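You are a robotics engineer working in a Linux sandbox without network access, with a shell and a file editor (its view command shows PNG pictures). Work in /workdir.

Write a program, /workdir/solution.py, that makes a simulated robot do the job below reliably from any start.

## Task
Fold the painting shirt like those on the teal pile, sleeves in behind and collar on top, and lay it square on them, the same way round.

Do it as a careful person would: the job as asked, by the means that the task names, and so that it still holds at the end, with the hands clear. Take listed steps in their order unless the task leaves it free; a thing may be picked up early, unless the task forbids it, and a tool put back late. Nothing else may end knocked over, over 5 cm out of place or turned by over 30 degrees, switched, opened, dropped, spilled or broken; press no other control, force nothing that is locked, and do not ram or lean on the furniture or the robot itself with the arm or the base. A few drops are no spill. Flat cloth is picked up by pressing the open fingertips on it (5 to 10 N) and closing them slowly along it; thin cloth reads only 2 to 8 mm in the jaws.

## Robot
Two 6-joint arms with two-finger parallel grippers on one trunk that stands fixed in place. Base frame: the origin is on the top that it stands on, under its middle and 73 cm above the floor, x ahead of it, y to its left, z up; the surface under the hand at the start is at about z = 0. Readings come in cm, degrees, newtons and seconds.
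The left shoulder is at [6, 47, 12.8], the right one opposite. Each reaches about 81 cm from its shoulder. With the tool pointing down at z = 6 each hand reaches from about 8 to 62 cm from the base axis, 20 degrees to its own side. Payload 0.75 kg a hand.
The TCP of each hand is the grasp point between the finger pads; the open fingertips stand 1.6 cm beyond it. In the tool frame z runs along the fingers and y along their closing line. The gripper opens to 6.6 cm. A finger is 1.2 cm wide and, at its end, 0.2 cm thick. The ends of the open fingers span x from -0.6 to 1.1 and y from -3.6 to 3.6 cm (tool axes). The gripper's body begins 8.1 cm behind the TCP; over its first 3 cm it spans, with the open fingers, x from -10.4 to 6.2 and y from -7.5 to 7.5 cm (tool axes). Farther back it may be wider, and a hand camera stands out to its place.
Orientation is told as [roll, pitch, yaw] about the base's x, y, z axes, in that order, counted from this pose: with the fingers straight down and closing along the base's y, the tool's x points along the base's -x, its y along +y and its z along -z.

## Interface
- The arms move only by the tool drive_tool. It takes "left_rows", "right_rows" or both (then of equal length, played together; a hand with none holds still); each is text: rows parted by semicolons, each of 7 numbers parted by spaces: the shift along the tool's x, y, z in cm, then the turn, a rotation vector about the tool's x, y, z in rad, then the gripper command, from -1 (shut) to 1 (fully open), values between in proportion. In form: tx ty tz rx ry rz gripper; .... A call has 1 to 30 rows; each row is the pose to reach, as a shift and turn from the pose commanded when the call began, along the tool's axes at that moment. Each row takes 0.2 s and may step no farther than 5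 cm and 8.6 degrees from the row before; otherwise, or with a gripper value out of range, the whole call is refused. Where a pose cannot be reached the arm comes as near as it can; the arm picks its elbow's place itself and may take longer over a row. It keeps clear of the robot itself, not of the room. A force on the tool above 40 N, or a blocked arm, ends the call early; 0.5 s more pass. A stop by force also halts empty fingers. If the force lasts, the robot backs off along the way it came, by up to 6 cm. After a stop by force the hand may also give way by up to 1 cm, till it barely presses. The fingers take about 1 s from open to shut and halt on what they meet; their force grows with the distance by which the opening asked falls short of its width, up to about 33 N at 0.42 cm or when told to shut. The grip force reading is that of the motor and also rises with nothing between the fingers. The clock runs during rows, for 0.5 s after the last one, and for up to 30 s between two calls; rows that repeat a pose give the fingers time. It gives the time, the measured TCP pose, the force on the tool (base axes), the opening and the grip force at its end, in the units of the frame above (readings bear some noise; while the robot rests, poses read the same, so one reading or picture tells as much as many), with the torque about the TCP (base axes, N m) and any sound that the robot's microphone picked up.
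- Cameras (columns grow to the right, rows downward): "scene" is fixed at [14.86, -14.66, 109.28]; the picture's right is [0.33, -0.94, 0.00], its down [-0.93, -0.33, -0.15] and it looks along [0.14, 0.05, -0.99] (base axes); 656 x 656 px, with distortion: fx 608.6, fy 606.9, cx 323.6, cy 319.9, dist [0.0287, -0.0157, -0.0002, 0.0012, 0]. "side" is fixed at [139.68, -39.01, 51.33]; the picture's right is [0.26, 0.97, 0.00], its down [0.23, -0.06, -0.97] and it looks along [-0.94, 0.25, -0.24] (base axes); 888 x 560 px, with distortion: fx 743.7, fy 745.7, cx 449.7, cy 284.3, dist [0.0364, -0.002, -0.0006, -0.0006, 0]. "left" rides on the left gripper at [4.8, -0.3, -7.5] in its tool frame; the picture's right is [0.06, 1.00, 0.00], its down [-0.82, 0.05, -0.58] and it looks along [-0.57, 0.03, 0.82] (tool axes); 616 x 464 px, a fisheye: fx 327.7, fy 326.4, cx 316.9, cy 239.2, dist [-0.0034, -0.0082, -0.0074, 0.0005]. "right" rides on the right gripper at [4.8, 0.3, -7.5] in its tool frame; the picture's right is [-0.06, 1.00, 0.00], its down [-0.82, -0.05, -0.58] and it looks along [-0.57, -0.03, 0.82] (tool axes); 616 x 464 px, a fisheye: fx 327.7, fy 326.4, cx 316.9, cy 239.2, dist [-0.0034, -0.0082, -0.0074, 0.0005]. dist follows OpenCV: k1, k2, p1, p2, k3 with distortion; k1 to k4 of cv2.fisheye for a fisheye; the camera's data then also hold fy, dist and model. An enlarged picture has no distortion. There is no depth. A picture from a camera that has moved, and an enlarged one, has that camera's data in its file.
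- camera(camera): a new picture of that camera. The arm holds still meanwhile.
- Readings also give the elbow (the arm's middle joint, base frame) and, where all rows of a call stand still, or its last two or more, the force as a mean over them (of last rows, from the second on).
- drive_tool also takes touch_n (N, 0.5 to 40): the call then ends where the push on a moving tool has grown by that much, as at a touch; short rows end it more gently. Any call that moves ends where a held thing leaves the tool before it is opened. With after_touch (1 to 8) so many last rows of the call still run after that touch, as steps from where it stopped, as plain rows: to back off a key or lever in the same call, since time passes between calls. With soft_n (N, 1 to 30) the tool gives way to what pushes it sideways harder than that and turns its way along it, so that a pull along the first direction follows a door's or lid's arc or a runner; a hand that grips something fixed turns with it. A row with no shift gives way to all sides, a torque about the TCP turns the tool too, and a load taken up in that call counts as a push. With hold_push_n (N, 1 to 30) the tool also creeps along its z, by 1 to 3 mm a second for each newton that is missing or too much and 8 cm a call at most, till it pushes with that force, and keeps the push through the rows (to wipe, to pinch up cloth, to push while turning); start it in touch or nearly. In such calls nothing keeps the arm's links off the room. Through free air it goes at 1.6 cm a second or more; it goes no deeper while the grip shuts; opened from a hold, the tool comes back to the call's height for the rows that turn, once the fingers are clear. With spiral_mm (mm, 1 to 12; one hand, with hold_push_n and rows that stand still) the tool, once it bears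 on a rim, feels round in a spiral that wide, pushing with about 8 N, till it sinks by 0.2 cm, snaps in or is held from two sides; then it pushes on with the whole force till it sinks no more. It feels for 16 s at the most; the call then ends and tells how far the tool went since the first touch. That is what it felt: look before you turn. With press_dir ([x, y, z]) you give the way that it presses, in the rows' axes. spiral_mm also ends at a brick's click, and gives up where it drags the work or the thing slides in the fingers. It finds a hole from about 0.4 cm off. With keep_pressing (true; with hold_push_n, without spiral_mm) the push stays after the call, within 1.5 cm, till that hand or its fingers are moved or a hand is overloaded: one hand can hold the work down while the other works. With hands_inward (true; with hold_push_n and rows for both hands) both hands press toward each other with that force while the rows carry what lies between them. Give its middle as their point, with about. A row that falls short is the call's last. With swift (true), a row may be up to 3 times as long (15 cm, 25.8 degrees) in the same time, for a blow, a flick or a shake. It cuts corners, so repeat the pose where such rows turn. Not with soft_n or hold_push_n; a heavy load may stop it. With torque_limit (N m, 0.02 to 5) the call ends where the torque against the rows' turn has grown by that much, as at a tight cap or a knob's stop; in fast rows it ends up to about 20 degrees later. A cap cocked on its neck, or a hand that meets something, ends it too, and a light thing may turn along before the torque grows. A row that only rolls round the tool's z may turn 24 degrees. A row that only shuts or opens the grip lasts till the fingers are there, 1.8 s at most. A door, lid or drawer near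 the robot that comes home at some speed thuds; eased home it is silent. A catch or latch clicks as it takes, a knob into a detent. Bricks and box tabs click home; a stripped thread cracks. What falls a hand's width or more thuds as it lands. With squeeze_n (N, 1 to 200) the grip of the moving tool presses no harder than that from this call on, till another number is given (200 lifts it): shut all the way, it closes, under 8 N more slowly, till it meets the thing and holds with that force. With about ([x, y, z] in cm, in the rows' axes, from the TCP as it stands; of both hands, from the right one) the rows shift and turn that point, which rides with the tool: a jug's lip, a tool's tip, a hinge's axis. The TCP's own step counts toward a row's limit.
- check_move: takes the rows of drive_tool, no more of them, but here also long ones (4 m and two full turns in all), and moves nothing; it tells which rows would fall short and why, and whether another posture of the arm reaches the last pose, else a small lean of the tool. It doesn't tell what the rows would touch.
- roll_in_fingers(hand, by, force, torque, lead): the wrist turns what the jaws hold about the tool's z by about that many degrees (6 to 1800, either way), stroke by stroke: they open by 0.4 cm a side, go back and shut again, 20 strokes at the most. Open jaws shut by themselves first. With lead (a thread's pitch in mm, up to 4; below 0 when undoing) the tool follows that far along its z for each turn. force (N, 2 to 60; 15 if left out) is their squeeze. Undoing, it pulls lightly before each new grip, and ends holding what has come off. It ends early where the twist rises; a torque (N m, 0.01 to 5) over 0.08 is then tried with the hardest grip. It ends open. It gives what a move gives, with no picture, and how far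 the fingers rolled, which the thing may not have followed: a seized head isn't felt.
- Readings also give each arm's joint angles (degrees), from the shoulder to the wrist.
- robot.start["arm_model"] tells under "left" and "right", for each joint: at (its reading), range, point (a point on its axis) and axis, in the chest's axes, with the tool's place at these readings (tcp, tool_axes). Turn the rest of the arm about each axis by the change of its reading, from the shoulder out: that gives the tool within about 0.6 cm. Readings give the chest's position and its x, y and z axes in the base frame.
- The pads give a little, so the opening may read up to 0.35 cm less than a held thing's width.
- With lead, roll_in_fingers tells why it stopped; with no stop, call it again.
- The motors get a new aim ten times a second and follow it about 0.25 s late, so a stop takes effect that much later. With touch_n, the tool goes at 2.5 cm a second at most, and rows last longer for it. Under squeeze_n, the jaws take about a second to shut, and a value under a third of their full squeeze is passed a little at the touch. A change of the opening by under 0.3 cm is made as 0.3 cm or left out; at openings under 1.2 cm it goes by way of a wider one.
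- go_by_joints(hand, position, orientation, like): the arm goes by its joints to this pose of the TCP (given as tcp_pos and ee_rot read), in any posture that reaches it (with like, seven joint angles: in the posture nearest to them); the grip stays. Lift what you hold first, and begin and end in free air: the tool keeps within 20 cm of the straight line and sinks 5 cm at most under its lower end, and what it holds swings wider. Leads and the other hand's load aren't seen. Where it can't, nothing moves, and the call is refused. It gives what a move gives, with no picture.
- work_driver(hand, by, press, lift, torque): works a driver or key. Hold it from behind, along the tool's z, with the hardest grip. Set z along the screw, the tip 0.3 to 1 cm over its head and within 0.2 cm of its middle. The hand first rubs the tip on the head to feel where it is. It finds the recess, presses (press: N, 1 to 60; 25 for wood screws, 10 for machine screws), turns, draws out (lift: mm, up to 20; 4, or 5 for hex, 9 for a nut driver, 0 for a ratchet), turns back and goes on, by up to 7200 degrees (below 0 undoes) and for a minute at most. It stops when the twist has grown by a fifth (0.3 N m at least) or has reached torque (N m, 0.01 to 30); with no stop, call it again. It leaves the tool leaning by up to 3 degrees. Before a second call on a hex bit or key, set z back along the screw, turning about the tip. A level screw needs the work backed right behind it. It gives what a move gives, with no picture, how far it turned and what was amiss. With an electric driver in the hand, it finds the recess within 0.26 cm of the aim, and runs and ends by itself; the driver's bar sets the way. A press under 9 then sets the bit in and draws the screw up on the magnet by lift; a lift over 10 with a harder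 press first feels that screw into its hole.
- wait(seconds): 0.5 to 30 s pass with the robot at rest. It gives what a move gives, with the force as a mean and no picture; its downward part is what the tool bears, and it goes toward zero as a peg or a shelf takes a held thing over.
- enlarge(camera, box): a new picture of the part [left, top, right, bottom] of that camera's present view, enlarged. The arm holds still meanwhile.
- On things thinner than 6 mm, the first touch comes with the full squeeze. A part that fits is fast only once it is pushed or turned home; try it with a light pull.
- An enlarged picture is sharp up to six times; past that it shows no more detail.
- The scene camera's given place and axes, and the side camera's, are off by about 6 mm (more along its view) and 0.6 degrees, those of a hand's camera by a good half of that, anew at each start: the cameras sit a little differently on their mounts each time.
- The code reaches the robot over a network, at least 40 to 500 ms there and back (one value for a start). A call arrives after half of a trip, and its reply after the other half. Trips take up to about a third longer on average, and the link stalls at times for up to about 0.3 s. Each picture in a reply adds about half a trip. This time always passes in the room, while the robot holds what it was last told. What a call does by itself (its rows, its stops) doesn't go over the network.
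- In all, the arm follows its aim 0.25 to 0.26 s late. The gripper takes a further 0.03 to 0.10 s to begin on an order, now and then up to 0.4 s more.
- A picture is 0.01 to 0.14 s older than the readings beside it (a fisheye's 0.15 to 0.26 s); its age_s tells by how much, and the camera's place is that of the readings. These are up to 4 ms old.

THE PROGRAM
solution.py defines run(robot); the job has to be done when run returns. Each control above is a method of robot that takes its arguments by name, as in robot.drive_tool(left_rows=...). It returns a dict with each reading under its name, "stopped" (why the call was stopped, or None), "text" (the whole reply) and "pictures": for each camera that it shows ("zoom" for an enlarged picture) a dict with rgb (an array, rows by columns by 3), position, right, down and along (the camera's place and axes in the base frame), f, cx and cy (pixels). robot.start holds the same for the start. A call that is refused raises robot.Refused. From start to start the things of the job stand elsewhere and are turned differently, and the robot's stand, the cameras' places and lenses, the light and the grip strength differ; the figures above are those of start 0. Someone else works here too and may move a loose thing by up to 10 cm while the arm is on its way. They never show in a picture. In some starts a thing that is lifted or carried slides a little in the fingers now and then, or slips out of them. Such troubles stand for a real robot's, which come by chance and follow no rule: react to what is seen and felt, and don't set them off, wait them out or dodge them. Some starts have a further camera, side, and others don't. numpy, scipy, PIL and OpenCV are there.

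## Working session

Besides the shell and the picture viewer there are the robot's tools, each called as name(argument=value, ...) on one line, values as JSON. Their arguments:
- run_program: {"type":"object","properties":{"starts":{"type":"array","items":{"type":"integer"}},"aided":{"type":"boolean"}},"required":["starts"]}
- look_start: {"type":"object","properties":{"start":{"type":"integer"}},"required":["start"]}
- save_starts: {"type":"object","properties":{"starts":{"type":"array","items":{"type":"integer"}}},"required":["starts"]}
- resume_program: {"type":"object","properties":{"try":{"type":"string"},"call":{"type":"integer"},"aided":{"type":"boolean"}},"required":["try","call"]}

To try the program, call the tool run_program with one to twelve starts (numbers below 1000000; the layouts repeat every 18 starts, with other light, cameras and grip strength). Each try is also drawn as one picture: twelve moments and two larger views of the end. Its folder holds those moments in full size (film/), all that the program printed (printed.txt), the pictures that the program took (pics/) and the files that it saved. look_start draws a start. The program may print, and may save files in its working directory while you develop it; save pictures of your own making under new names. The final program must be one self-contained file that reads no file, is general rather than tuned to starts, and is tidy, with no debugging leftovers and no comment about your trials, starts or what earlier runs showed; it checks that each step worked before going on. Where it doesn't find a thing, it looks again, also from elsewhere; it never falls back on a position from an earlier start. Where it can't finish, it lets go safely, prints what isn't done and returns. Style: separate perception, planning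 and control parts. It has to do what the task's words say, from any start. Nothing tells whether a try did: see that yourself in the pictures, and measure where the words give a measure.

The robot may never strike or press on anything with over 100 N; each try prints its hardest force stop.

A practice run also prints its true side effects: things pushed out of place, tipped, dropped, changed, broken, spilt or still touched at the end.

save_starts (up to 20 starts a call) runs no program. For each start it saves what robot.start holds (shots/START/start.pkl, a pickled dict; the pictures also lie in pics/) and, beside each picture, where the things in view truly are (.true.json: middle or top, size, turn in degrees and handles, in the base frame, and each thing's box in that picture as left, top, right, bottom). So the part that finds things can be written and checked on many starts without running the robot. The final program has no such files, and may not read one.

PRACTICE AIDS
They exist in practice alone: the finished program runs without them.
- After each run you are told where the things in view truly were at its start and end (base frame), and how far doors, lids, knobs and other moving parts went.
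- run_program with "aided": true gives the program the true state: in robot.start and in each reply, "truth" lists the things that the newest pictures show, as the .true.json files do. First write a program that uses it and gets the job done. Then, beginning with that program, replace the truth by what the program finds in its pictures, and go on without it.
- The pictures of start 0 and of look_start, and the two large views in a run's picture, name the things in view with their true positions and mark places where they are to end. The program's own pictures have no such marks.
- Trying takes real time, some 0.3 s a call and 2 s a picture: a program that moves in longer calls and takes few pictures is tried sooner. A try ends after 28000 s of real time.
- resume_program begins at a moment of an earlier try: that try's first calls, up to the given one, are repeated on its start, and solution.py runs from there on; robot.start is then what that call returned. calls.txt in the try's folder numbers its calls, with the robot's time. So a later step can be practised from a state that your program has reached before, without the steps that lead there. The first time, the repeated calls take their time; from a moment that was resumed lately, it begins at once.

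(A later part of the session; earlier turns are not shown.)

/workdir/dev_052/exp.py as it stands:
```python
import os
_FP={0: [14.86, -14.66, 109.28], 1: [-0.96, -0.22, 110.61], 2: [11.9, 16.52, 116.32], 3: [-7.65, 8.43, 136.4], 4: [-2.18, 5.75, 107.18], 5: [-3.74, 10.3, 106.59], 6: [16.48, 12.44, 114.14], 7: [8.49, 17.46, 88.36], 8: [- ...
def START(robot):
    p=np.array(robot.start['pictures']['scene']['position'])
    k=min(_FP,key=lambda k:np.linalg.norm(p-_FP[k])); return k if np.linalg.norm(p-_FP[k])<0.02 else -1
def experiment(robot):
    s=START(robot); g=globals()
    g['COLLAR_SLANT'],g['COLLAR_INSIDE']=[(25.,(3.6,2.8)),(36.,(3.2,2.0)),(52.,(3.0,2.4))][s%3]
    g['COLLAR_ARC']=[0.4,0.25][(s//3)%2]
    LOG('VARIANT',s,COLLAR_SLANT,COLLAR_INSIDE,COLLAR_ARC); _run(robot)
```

```bash
cd /workdir; wc -l dev/s[0-9]_*.py dev/dbg.py dev/exp.py; cat dev/s1_head.py dev/s2_see.py
```

```text
   74 dev/s1_head.py
  583 dev/s2_see.py
  359 dev/s3_control.py
  477 dev/s4_plan.py
  366 dev/s5_job.py
  100 dev/dbg.py
   10 dev/exp.py
 1969 total
"""Spread a crumpled shirt, fold it like those on the pile and lay it on them.

Lengths are in cm and angles in degrees, in the base frame, unless said otherwise.
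"""
import re
from dataclasses import dataclass

import cv2
import numpy as np
from scipy import ndimage, optimize
from scipy.spatial.transform import Rotation

HANDS = ("left", "right")
SIDE = {"left": 1.0, "right": -1.0}


class Setback(Exception):
    """A step did not work; the shirt has to be looked at again."""


class Missed(Setback):
    """The jaws shut on nothing."""


def unit(vector):
    vector = np.asarray(vector, float)
    return vector / max(np.linalg.norm(vector), 1e-9)


def direction(angle):
    return np.array([np.cos(np.radians(angle)), np.sin(np.radians(angle))])


def bearing(vector):
    return np.degrees(np.arctan2(vector[1], vector[0]))


def wrapped(angle, period=360.0):
    return (angle + period / 2) % period - period / 2


def at_height(point, z):
    return np.array([point[0], point[1], z], float)


def turn_matrix(rotation_vector):
    return Rotation.from_rotvec(rotation_vector).as_matrix()


@dataclass(frozen=True)
class Place:
    """Where a flat thing lies: a point on it, and the way from its collar toward its other end."""
    origin: np.ndarray
    heading: float

    @property
    def axes(self):
        return np.array([direction(self.heading), direction(self.heading + 90.0)])

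    def point(self, ahead, left=0.0):
        return self.points([ahead, left])

    def points(self, local):
        return self.origin + np.asarray(local, float) @ self.axes

    def local(self, points):
        return (np.asarray(points, float) - self.origin) @ self.axes.T

    def moved_like(self, before, after):
        """This place after the rigid motion that takes before to after."""
        return Place(after.points(before.local(self.origin)), self.heading + after.heading - before.heading)

    def differs(self, other):
        return np.linalg.norm(self.origin - other.origin), abs(wrapped(self.heading - other.heading))


# ---------------------------------------------------------------------------
# Perception: pictures and top views
# ---------------------------------------------------------------------------

CELL = 0.25
CORNER = np.array([-8.0, -50.0])
GRID = CORNER + CELL * np.stack(np.meshgrid(np.arange(296), np.arange(496), indexing="ij"), axis=-1)


def lifted(points, z):
    points = np.asarray(points, float)
    return np.concatenate([points, np.full(points.shape[:-1] + (1,), z)], axis=-1)


def project(camera, points):
    """The column and row at which each point shows; far outside the picture if it doesn't."""
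    offset = np.asarray(points, float) - camera["position"]
    x, y, z = (offset @ np.asarray(camera[axis], float) for axis in ("right", "down", "along"))
    k = camera.get("dist")
    if camera.get("model") == "fisheye":
        radius = np.hypot(x, y) + 1e-9
        angle = np.arctan2(radius, z)
        scale = angle * np.polyval([k[3], k[2], k[1], k[0], 1.0], angle ** 2) / radius
        u, v, shown = x * scale, y * scale, angle < 1.0
    else:
        u, v = x / np.maximum(z, 1.0), y / np.maximum(z, 1.0)
        square = u * u + v * v
        shown = (z > 1.0) & (square < 2.0)
        if k is not None:
            scale = np.polyval([k[4], k[1], k[0], 1.0], square)
            u, v = (u * scale + 2 * k[2] * u * v + k[3] * (square + 2 * u * u),
                    v * scale + 2 * k[3] * u * v + k[2] * (square + 2 * v * v))
    pixels = np.stack([camera["f"] * u + camera["cx"], camera.get("fy", camera["f"]) * v + camera["cy"]], axis=-1)
    return np.where(shown[..., None], pixels, -1e4)


def in_picture(camera, pixels, margin=2.0):
    """Which pixels lie in the picture and, for a hand's camera, beside or between its open fingers."""
    rows, columns = camera["rgb"].shape[:2]
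    shown = np.all((pixels > margin) & (pixels < np.array([columns, rows]) - 1.0 - margin), axis=-1)
    if camera.get("model") == "fisheye":
        aside, below = np.abs(pixels[..., 0] - camera["cx"]), pixels[..., 1] - camera["cy"]
        shown &= (below + margin < np.clip(0.4 * aside - 104.0, -74.0, -15.0)) | (aside + margin < 58.0 + 0.16 * below)
    return shown


def at_pixels(image, pixels):
    return ndimage.map_coordinates(image, [pixels[..., 1], pixels[..., 0]], order=1, mode="nearest")


def adjusted(camera, error):
    """The camera shifted by error[:3] and turned by error[3:] (degrees)."""
    turn = turn_matrix(np.radians(error[3:]))
    return {**camera, "position": np.asarray(camera["position"], float) + error[:3],
            **{axis: turn @ np.asarray(camera[axis], float) for axis in ("right", "down", "along")}}


def colours(camera):
    """How much greener, bluer and brighter than the wooden top each pixel is, as logarithms."""
    logs = np.log(cv2.GaussianBlur(np.asarray(camera["rgb"], np.float32), (0, 0), 0.8) + 2.0)
    pixels = project(camera, lifted(GRID[40:220:2, 20:420:2], 0.0))
    columns, rows = pixels[in_picture(camera, pixels)].astype(int).T
    table = logs[rows, columns] if len(rows) > 200 else logs.reshape(-1, 3)
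    wood = table[(table[:, 0] > table[:, 2] + 0.2) & (table[:, 1] > table[:, 2] + 0.05)]
    logs = logs - np.median(wood if len(wood) > 50 else table, axis=0)
    return logs[..., 1] - logs[..., 0], logs[..., 2] - logs[..., 0], logs.mean(axis=-1)


def disc(radius):
    size = 2 * int(round(radius / CELL)) + 1
    return cv2.getStructuringElement(cv2.MORPH_ELLIPSE, (size, size))


def grown(mask, by):
    """The mask with its edge moved out by so many cm, or in if by is negative."""
    operation = cv2.dilate if by > 0 else cv2.erode
    return operation(mask.astype(np.uint8), disc(abs(by))) > 0


def signed_distance(mask):
    """The distance to the mask's edge in cells, negative inside."""
    return np.where(mask, 0.5 - ndimage.distance_transform_edt(mask), ndimage.distance_transform_edt(~mask) - 0.5)


def sample(field, points):
    cells = (np.asarray(points, float) - CORNER) / CELL
    return ndimage.map_coordinates(np.asarray(field, np.float32), np.moveaxis(cells, -1, 0), order=1, mode="nearest")


def outline(mask, smoothing=0.3):
    """The mask's edge as evenly spaced points, counterclockwise."""
    contours, _ = cv2.findContours(mask.astype(np.uint8), cv2.RETR_EXTERNAL, cv2.CHAIN_APPROX_NONE)
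    points = CORNER + CELL * max(contours, key=len)[:, 0, ::-1]
    points = ndimage.gaussian_filter1d(points, smoothing / CELL, axis=0, mode="wrap")
    following = np.roll(points, -1, axis=0)
    if np.sum(points[:, 0] * following[:, 1] - points[:, 1] * following[:, 0]) < 0:
        points = points[::-1]
    points = np.vstack([points, points[:1]])
    walked = np.concatenate([[0.0], np.cumsum(np.linalg.norm(np.diff(points, axis=0), axis=1))])
    return np.column_stack([np.interp(np.arange(0.0, walked[-1], CELL), walked, points[:, k]) for k in (0, 1)])


@dataclass
class TopView:
    """The table as seen from straight above, true to scale at one height."""
    cloth: np.ndarray
    seen: np.ndarray
    petals: np.ndarray
    shade: np.ndarray

    @classmethod
    def of(cls, camera, z):
        pixels = project(camera, lifted(GRID, z))
        shown = in_picture(camera, pixels)
        green, blue, bright = (at_pixels(channel, pixels) for channel in colours(camera))
        purple = grown(grown(shown & (green < -0.2) & (blue > 0.1) & (bright > -1.6), -0.25), 0.25)
        white = shown & (green < 0.32) & (blue > 0.3) & (bright > -0.1) & grown(purple, 3.5)
        flower = purple | white
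        cloth = (shown & (green > 0.32) & (blue > 0.4)) | flower
        cloth |= grown(grown(cloth, 0.5), -0.5) & grown(flower, 1.0)
        holes, count = ndimage.label(~cloth)
        cloth |= (np.bincount(holes.ravel()) * CELL ** 2 < 12.0)[holes]
        robot = grown(grown(~cloth & (bright < -0.55) & (blue > 0.08), -0.5), 0.75)
        return cls(cloth, shown & (cloth | ~robot), purple.astype(float) - white, bright)

    def filled_in(self, other):
        gaps = ~grown(self.seen, -0.5) & other.seen
        return TopView(*(np.where(gaps, getattr(other, name), getattr(self, name))
                         for name in ("cloth", "seen", "petals", "shade")))

    def shirt(self, pile=None):
        """The largest stretch of cloth that isn't the pile, or None."""
        cloth = self.cloth if pile is None else self.cloth & (outside(pile, PILE_HALF, GRID) > 2.2)
        pieces, count = ndimage.label(grown(grown(cloth, -0.25), 0.25))
        areas = np.bincount(pieces.ravel(), minlength=2)[1:] * CELL ** 2
        return pieces == 1 + np.argmax(areas) if areas.max() > 60.0 else None

    def cut_off(self, mask):
        """The points at which the mask runs out of sight."""
        return GRID[mask & grown(~self.seen & (np.linalg.norm(GRID, axis=-1) > 9.0), 0.5)]


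def matched(camera, view, z):
    """The hand camera turned so that it shows the cloth's edge where the view has it."""
    edge = GRID[view.cloth & ~grown(view.cloth, -0.25) & grown(view.seen, -1.0)]
    points = lifted(edge, z)
    points = points[in_picture(camera, project(camera, points), 12.0)]
    if len(points) < 60:
        return camera
    green, blue, _ = colours(camera)
    distance = signed_distance(ndimage.binary_fill_holes((green > 0.32) & (blue > 0.4)))

    def misfit(error):
        off = at_pixels(distance, project(adjusted(camera, error), points)) / 3.0 + 0.3
        return np.concatenate([np.arcsinh(off) / np.sqrt(1.0 + np.abs(off) / 4.0) * np.sqrt(60.0 / len(points)),
                               error[:3] / 0.4, error[3:] / 2.5])

    guesses = [np.array([0.0, 0.0, 0.0, x, y, 0.0]) for x, y in ((0, 0), (3, 3), (3, -3), (-3, 3), (-3, -3))]
    fits = [optimize.least_squares(misfit, guess, max_nfev=30,
                                   jac=lambda error: optimize.approx_fprime(error, misfit, 0.05))
            for guess in guesses]
    return adjusted(camera, min(fits, key=lambda fit: fit.cost).x)


def edge_shift(camera, mask, around, z, reach=3.5):
    """By how much the cloth under the fingers, as the hand's camera shows it, lies off the mask."""
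    steps = CELL * np.arange(-28, 29)
    near = np.stack(np.meshgrid(steps, steps, indexing="ij"), axis=-1)
    pixels = project(camera, lifted(around + near, z))
    green, blue, bright = (at_pixels(channel, pixels) for channel in colours(camera))
    table = (np.abs(green) < 0.16) & (blue < 0.25) & (bright > -0.8)
    shown = (((green > 0.32) & (blue > 0.4)).astype(float) - table) * in_picture(camera, pixels)
    shown *= np.exp(-np.sum(near ** 2, axis=-1) / 40.0) * CELL ** 2
    steps = CELL * np.arange(-28 - int(reach / CELL), 29 + int(reach / CELL))
    wide = np.stack(np.meshgrid(steps, steps, indexing="ij"), axis=-1)
    known = np.tanh(-CELL * sample(signed_distance(mask), around + wide) / 0.3)
    score = cv2.matchTemplate(known.astype(np.float32), shown.astype(np.float32), cv2.TM_CCORR)
    shifts = -wide[28:-28, 28:-28]
    best = np.argmax(score - 0.3 * np.sum(shifts ** 2, axis=-1))
    return shifts.reshape(-1, 2)[best]


def find_fingertip(camera, tip, fingers):
    """The pixel of the shut fingers' point, looked for near where the readings put it, or None."""
    expected, behind = project(camera, [tip, tip - fingers])
    scale, way = np.linalg.norm(project(camera, tip + camera["right"]) - expected), unit(expected - behind)
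    green, _, bright = colours(camera)
    rows, columns = np.nonzero((bright < -0.5) & (green < 0.32))
    pixels = np.column_stack([columns, rows]).astype(float)
    along, across = (pixels - expected) @ way / scale, (pixels - expected) @ [-way[1], way[0]] / scale
    near = (np.abs(across) < 3.2) & (np.abs(along) < 4.0)
    if near.sum() < 10 or abs(along[near].max()) > 3.2:
        return None
    point = near & (along > along[near].max() - 0.5)
    if np.ptp(across[point]) > 1.5:
        return None
    return expected + scale * ((along[near].max() + 0.1) * way + across[point].mean() * np.array([-way[1], way[0]]))


def mounting_error(camera, tips, pixels):
    """How the camera truly sits, from the pixels at which it shows fingertips whose places are known."""
    def misfit(error):
        return np.concatenate([(project(adjusted(camera, error), tips) - pixels).ravel() / 2.0,
                               error[:3] / [0.5, 0.5, 0.8], error[3:] / 0.5])

    return optimize.least_squares(misfit, np.zeros(6), loss="soft_l1", f_scale=2.0).x


# ---------------------------------------------------------------------------
# Perception: the pile and the shirt
# ---------------------------------------------------------------------------

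PILE_HALF = np.array([11.45, 9.45])
PILE_TOP = 4.2
PILE_FLOWER = 6.1

# Half the outline of the open shirt: down from the collar's tips, and out from its middle line.
HALF_SHIRT = np.array([(1.3, 0.0), (1.2, 2.3), (0.75, 4.3), (0.0, 5.3), (0.7, 5.9), (3.3, 13.9), (5.0, 18.0),
                       (10.5, 24.7), (18.9, 18.9), (16.8, 15.9), (42.9, 15.5)])
WHOLE_SHIRT = np.vstack([HALF_SHIRT[::-1], HALF_SHIRT[1:] * [1, -1]])
CUFF, HEM = HALF_SHIRT[7], HALF_SHIRT[-1]
FOLD_LINE = 9.2


def outside(place, half, points):
    """How far points lie outside a rectangle with the given half sizes."""
    return np.linalg.norm(np.maximum(np.abs(place.local(points)) - half, 0.0), axis=-1)


def find_flowers(view):
    """Each flower print as (clearness, place), best first; the heading is only known up to quarter turns."""
    x, y = np.meshgrid(*[CELL * np.arange(-22, 23)] * 2, indexing="ij")
    ring = (np.hypot(x, y) > 1.5) & (np.hypot(x, y) < 4.8)
    wave = ring * np.exp(4j * np.arctan2(y, x)) / ring.sum()
    response = cv2.filter2D(view.petals, -1, wave.real) + 1j * cv2.filter2D(view.petals, -1, wave.imag)
    clearness = np.abs(response)
    flowers = []
    for cell in np.argwhere((clearness > 0.12) & (clearness == ndimage.maximum_filter(clearness, 33))):
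        peak = (np.linalg.norm(GRID - GRID[tuple(cell)], axis=-1) < 1.5) * np.maximum(
            clearness - 0.8 * clearness[tuple(cell)], 0.0)
        middle = np.tensordot(peak, GRID, 2) / peak.sum()
        flowers.append((clearness[tuple(cell)], Place(middle, np.degrees(np.angle(response[tuple(cell)])) / 4)))
    return sorted(flowers, key=lambda flower: -flower[0])


def find_stack(view, near=None):
    """The middle and heading of a folded shirt with its flower up, if given within reach of near; or None."""
    inner = np.array([(x, y) for x in np.linspace(-10, 10, 11) for y in np.linspace(-8, 8, 9)])
    best, best_score = None, 0.85
    for clearness, flower in find_flowers(view):
        for quarter in range(4):
            heading = wrapped(flower.heading + 90.0 * quarter)
            place = Place(flower.origin - PILE_FLOWER * direction(heading), heading)
            if near is not None and (place.differs(near)[0] > 16.0 or place.differs(near)[1] > 45.0):
< truncated lines 340-373 >
... and the way out of the cloth there."""
        root = self.place.points(resampled(HALF_SHIRT, [8.0])[0] * [1, side])
        index = np.argmin(np.linalg.norm(self.edge - root, axis=1)) - int(round(side * (along - 8.0) / CELL))
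        before, point, after = (self.edge[(index + step) % len(self.edge)] for step in (-7, 0, 7))
        return point, direction(bearing(after - before) - 90.0)

    def reach(self, side):
        """The farthest that the outline is still where the open shirt's shoulder is, and runs as that does."""
        for along in np.arange(17.0, 8.0, -0.5):
            point, out = self.shoulder(side, along)
            drop = side * wrapped(bearing(resampled(HALF_SHIRT, [along])[0] * [1, side]) - bearing(self.place.local(point)))
            if drop < 14.0 and abs(wrapped(bearing(out) - self.place.heading - 160.0 * side)) < 33.0:
                return along
        return 8.0


def find_neckline(mask, span=9.5):
    edge = outline(mask)
    steps = np.arange(-int(span / CELL), int(span / CELL) + 1)
    pieces = edge[(np.arange(len(edge))[:, None] + steps) % len(edge)] @ [1.0, 1j]
    best = None
    for stretch in (0.92, 1.0, 1.08):
        for depth in (1.0, 1.6):
            half = HALF_SHIRT[:7].copy()
            half[:3, 0] *= depth
            model = resampled(half * stretch, np.abs(steps) * CELL) * np.column_stack([np.ones(len(steps)), -np.sign(steps)])
            model = ndimage.gaussian_filter1d(model, 0.3 / CELL, axis=0, mode="nearest") @ [1.0, 1j]
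            weight = np.where(np.abs(steps) * CELL < 7.0, 1.0, 0.4)
            weight /= weight.sum()
            centred, middle = model - model @ weight, pieces @ weight
            turn = (pieces - middle[:, None]) @ (weight * np.conj(centred))
            turn /= np.abs(turn)
            misfit = np.sqrt(np.abs(pieces - middle[:, None] - turn[:, None] * centred) ** 2 @ weight)
            k = int(np.argmin(misfit))
            if best is None or misfit[k] < best.misfit:
                origin = middle[k] - turn[k] * (model @ weight)
                best = Neckline(Place(np.array([origin.real, origin.imag]), np.degrees(np.angle(turn[k]))),
                                misfit[k], edge)
    return best


def clean_shoulder(view, neckline, side):
    """How far from the collar's middle the shoulder runs straight, with no fold lying on it."""
    shade = ndimage.gaussian_filter(view.shade, 0.25 / CELL)
    strip = np.array([(-inward, aside) for inward in np.arange(0.9, 3.3, 0.25) for aside in np.arange(-1.0, 1.1, 0.25)])
    _, first = neckline.shoulder(side, 8.5)
    for along in np.arange(8.0, 17.1, 0.5):
        point, out = neckline.shoulder(side, along + 0.5)
        creased = np.ptp(sample(shade, Place(point, bearing(out)).points(strip))) > 0.45
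        if creased or out @ first < np.cos(np.radians(24.0)):
            return along - 0.5
    return 17.0


def outer_tips(mask, way):
    """The points that stick out of the cloth as (point, way out), first those far from its middle and that way."""
    edge, middle = outline(mask, 0.5), GRID[mask].mean(axis=0)
    reach = np.linalg.norm(edge - middle, axis=1)
    peaks = np.flatnonzero(reach == ndimage.maximum_filter1d(reach, int(5.0 / CELL), mode="wrap"))
    peaks = sorted(peaks, key=lambda k: -reach[k] - (edge[k] - middle) @ way)
    return [(edge[k], unit(edge[k] - middle)) for k in peaks]


def edge_along(mask, start, way, limit=40.0):
    """How far from start the cloth ends in the given direction."""
    steps = np.arange(0.0, limit, 0.1)
    inside = np.flatnonzero(sample(mask, start + np.outer(steps, way)) > 0.4)
    return steps[inside[-1]] if len(inside) else 0.0


def polygon_mask(points):
    cells = np.round(16 * (np.asarray(points) - CORNER) / CELL).astype(np.int32)[:, ::-1]
    return cv2.fillPoly(np.zeros(GRID.shape[:2], np.uint8), [np.ascontiguousarray(cells)], 1, shift=4) > 0


def area(mask):
    return mask.sum() * CELL ** 2


@dataclass
class Spread:
    """A shirt lying lengthwise; the place's origin is between the collar's tips and its heading toward the hem."""
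    place: Place
    mask: np.ndarray

    def side(self, side, ahead):
        """How far out from the middle line the cloth reaches."""
        return edge_along(self.mask, self.place.point(ahead), direction(self.place.heading + 90.0 * side), 30.0)

    def top(self, left):
        return 12.0 - edge_along(self.mask, self.place.point(12.0, left), direction(self.place.heading + 180.0), 18.0)

    def hem(self, left):
        return 25.0 + edge_along(self.mask, self.place.point(25.0, left), direction(self.place.heading), 25.0)

    def cuff(self, side):
        """The sleeve's upper outer corner, in the shirt's own axes."""
        edge = self.place.local(outline(self.mask))
        return edge[np.argmax(edge @ [-0.2, side] - 100.0 * (edge[:, 0] > 24.0))]


def fit_shirt(view, mask, headings, folded=()):
    """Where the shirt's outline, without the sides that are folded in, fits the mask best."""
    distance, visible = CELL * signed_distance(mask), grown(view.seen, -1.0)
    model = resampled(np.vstack([WHOLE_SHIRT, WHOLE_SHIRT[:1]]), np.arange(0.0, 172.0, 1.0))
    for side in folded:
        model = model[side * model[:, 1] < FOLD_LINE - 2.0]
    weight = np.where(np.abs(model[:, 1]) > 16.5, 0.2, np.where(model[:, 0] > 42.0, 0.4, 1.0))
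    middle, own_middle = GRID[mask].mean(axis=0), np.array([21.0, -3.6 * sum(folded)])

    def misfit(guess):
        place = Place(guess[:2], guess[2])
        points = place.points(model)
        return np.append(weight * sample(distance, points) * (0.2 + 0.8 * sample(visible, points)),
                         np.maximum(np.linalg.norm(place.points(own_middle) - middle) - 5.0, 0.0) * np.ones(30))

    fits = [optimize.least_squares(misfit, [*Place(middle, heading).points(-own_middle), heading], loss="soft_l1",
                                   f_scale=0.5, x_scale=[1.0, 1.0, 3.0], max_nfev=30,
                                   jac=lambda guess: optimize.approx_fprime(guess, misfit, 0.1))
            for heading in headings]
    best = min(fits, key=lambda fit: fit.cost).x
    return Spread(Place(best[:2], wrapped(best[2])), mask)


def find_spread(view, mask, neckline, laid):
    """The shirt, if it lies at full length; laid tells that its collar is known to be toward the robot."""
    if area(mask) > 1000.0:
        spread = fit_shirt(view, mask, (-15.0, 15.0) if laid else np.arange(0.0, 360.0, 60.0))
        if area(mask & polygon_mask(spread.place.points(WHOLE_SHIRT))) > 0.85 * area(mask):
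            return spread
    if laid or neckline.misfit < 0.3:
        spread = fit_strip(Spread(neckline.place if neckline.misfit < 0.3 else
                                  Place(np.array([GRID[mask][:, 0].min(), GRID[mask][:, 1].mean()]), 0.0), mask))
        if spread.hem(0.0) > 33.0 and spread.top(0.0) < 4.0:
            return spread
    return None


def wrinkled(view, spread, first, last):
    """The area of the body, between these distances from the collar, on which light and shade show folds."""
    body = polygon_mask(spread.place.points([(first, -12.0), (first, 12.0), (last, 12.0), (last, -12.0)]))
    ridges = ndimage.gaussian_filter(view.shade, 0.35 / CELL) - ndimage.gaussian_filter(view.shade, 1.2 / CELL)
    return area(body & grown(spread.mask, -2.5) & (np.abs(ridges) > 0.05))


def open_faults(view, spread):
    """What keeps the shirt from lying open, as shares of what can be put up with; the cuffs may be tucked under."""
    whole = polygon_mask(spread.place.points(WHOLE_SHIRT))
    ahead, out = np.moveaxis(spread.place.local(GRID), -1, 0)
    hem = max(np.median([spread.hem(left) for left in range(-12, 13, 2)]), HEM[0] - 3.5)
    missing = grown(whole, -1.0) & ~spread.mask & view.seen & (np.abs(out) < HEM[1]) & (ahead < hem - 1.0)
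    return {"body": area(missing) / 12.0,
            "sleeves": max(CUFF[1] - side * spread.cuff(side)[1] for side in (1, -1)) / 7.0,
            "collar": max(wrinkled(view, spread, 4.0, 14.0) / 22.0, spread.top(0.0) / 3.5),
            "wrinkles": wrinkled(view, spread, 14.0, 38.0) / 36.0,
            "beyond": area(spread.mask & ~grown(whole, 1.5)) / 30.0}


def side_fold_faults(spread, side):
    rows = np.arange(5.0, 40.0, 1.0)
    edge = np.array([spread.side(side, row) for row in rows])
    slope, middle = np.polyfit(rows - 22.0, edge, 1)
    return {"off the line": abs(middle - FOLD_LINE) / 2.0, "askew": max(slope / 2.5, -slope / 4.5) * 42.0,
            "uneven": np.abs(edge - middle - slope * (rows - 22.0)).max() / 1.8}


def fit_strip(spread):
    """The shirt with its sides folded in, placed by its long edges and its collar."""
    rows = np.arange(6.0, 38.0, 1.0)
    middles = [(spread.side(1, row) - spread.side(-1, row)) / 2 for row in rows]
    slope, offset = np.polyfit(rows, middles, 1)
    strip = Spread(Place(spread.place.point(0.0, offset), spread.place.heading + np.degrees(np.arctan(slope))),
                   spread.mask)
    tips = np.mean([min(strip.top(side * out) for out in np.arange(3.0, 8.0, 0.25)) for side in (1, -1)])
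    return Spread(Place(strip.place.point(tips), strip.place.heading), spread.mask)


def strip_faults(strip):
    sides = np.array([[strip.side(side, row) for row in np.arange(4.0, 40.0, 1.0)] for side in (1, -1)])
    width = np.median(sides.sum(axis=0))
    return {"width": abs(width + 0.4 - 2 * PILE_HALF[1]) / 2.2,
            "bulge": (sides.max() - width / 2) / 1.8,
            "dent": (width / 2 - sides.min()) / 3.0,
            "length": abs(np.median([strip.hem(out) for out in range(-6, 7)]) - HEM[0]) / 3.0}


@dataclass
class Box:
    """A rectangle that cloth fills, and by how much the outline departs from it."""
    place: Place
    half: np.ndarray
    sticking_out: float
    hollow: float


def fit_box(mask, guess):
    """The box, turned by about guess, that the mask fills; its rear end may be ragged."""
    edge, fits = outline(mask), []
    for heading in guess + np.arange(-20.0, 20.1, 1.0):
        local = Place(np.zeros(2), heading).local(edge)
        low, high = np.percentile(local, [[3, 12], [88, 88]], axis=0)[:, [0, 1], [0, 1]]
        beyond = np.max(np.maximum(low - local, local - high), axis=1)
        fits.append((np.mean(np.minimum(np.abs(beyond), 1.5)), heading, low, high, beyond))
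    _, heading, low, high, beyond = min(fits, key=lambda fit: fit[0])
    place = Place(Place(np.zeros(2), heading).points((low + high) / 2), wrapped(heading))
    return Box(place, (high - low) / 2 + 0.1, beyond.max(), -beyond.min())


@dataclass
class Packet:
    """The folded shirt; the place's origin is its middle and its heading points to the fold."""
    place: Place
    half: np.ndarray
    flower: Place
    faults: dict

    def moved_to(self, flower):
        """The same packet with its flower there, and turned by less than an eighth."""
        flower = Place(flower.origin, self.flower.heading + wrapped(flower.heading - self.flower.heading, 90.0))
        return Packet(self.place.moved_like(self.flower, flower), self.half, flower, self.faults)

    def off_edges(self, pile):
        """How far its corners are from the pile's edges at the most."""
        corners = np.array([(1, 1), (1, -1), (-1, 1), (-1, -1)])
        return np.abs(pile.local(self.place.points(corners * self.half)) - corners * PILE_HALF).max()


def ridged(view, mask, box):
    """The area on top of a folded shirt, apart from its flower and collar, on which the shading shows ridges."""
    ahead, aside = np.moveaxis(box.place.local(GRID), -1, 0)
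    ahead += box.half[0]
    plain = (grown(mask, -1.25) & ~grown(grown(view.petals != 0, 2.0), -1.25) & (ahead > 3.0)
             & (np.hypot(ahead / 8.5, aside / 6.8) > 1.0))
    fine, coarse = (ndimage.gaussian_filter(view.shade * plain, width / CELL)
                    / np.maximum(ndimage.gaussian_filter(1.0 * plain, width / CELL), 1e-3) for width in (0.3, 1.5))
    return area(plain & (np.abs(fine - coarse) > 0.08))


def flower_on(view, mask):
    """The clearest flower on the cloth as (clearness, place), or None."""
    return next((found for found in find_flowers(view) if sample(mask, [found[1].origin])[0] > 0.5), None)


def fit_packet(view, mask):
    """The folded shirt with its faults, as shares of what can be put up with; None if its flower isn't on top."""
    found = flower_on(view, mask)
    if found is None:
        return None
    clearness, flower = found
    quarters = np.round((bearing(flower.origin - GRID[mask].mean(axis=0)) - flower.heading) / 90)
    box = fit_box(mask, flower.heading + 90.0 * quarters)
    ahead, aside = box.place.local(outline(mask)).T
    tips = np.mean([ahead[side * aside > 2.0].min(initial=0.0) for side in (1, -1)])
    half = np.array([(box.half[0] - tips) / 2, box.half[1]])
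    place = Place(box.place.point(box.half[0] - half[0]), box.place.heading)
    return Packet(place, half, flower, {
        "length": abs(half[0] - PILE_HALF[0]) / 1.2, "width": abs(half[1] - PILE_HALF[1]) / 1.2,
        "sticking out": box.sticking_out / 1.5, "hollow": box.hollow / 3.5,
        "off the middle": abs(place.local(flower.origin)[1]) / 2.0,
        "ridges": ridged(view, mask, box) / 18.0, "creased flower": 0.33 / clearness})


@dataclass
class Sprawl:
    """What can be told of a shirt that has yet to be opened out; spread and neckline may be None."""
    mask: np.ndarray
    spread: Spread
    neckline: Neckline
    reaches: dict
    face_up: bool
    faults: dict

    @property
    def lengthwise(self):
        """Whether it lies at full length before the robot, collar first."""
        place = self.spread and self.spread.place
        return place is not None and abs(place.heading) < 25.0 and place.origin[0] < 18.0 and abs(place.origin[1]) < 14.0


def survey(view, mask, laid):
    neckline, flower = find_neckline(mask), flower_on(view, mask)
    spread, face_up = find_spread(view, mask, neckline, laid), flower is not None and flower[0] > 0.22
    if spread is not None:
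        if neckline.misfit > 0.28 or neckline.place.differs(spread.place)[0] > 6.0:
            neckline = Neckline(spread.place, 0.0, neckline.edge)
        return Sprawl(mask, spread, neckline, {side: neckline.reach(side) for side in (1, -1)}, face_up,
                      open_faults(view, spread))
    packet = fit_packet(view, mask) if face_up and area(mask) < 500.0 else None
    if packet is not None and packet.faults["hollow"] < 1.3 and packet.faults["width"] < 2.0:
        neckline = Neckline(Place(packet.place.point(-packet.half[0]), packet.place.heading), 0.0, neckline.edge)
        return Sprawl(mask, None, neckline, {1: 8.5, -1: 8.5}, face_up, {})
    if neckline.misfit > 0.3:
        return Sprawl(mask, None, None, {}, face_up, {})
    return Sprawl(mask, None, neckline, {side: clean_shoulder(view, neckline, side) for side in (1, -1)}, face_up, {})
```

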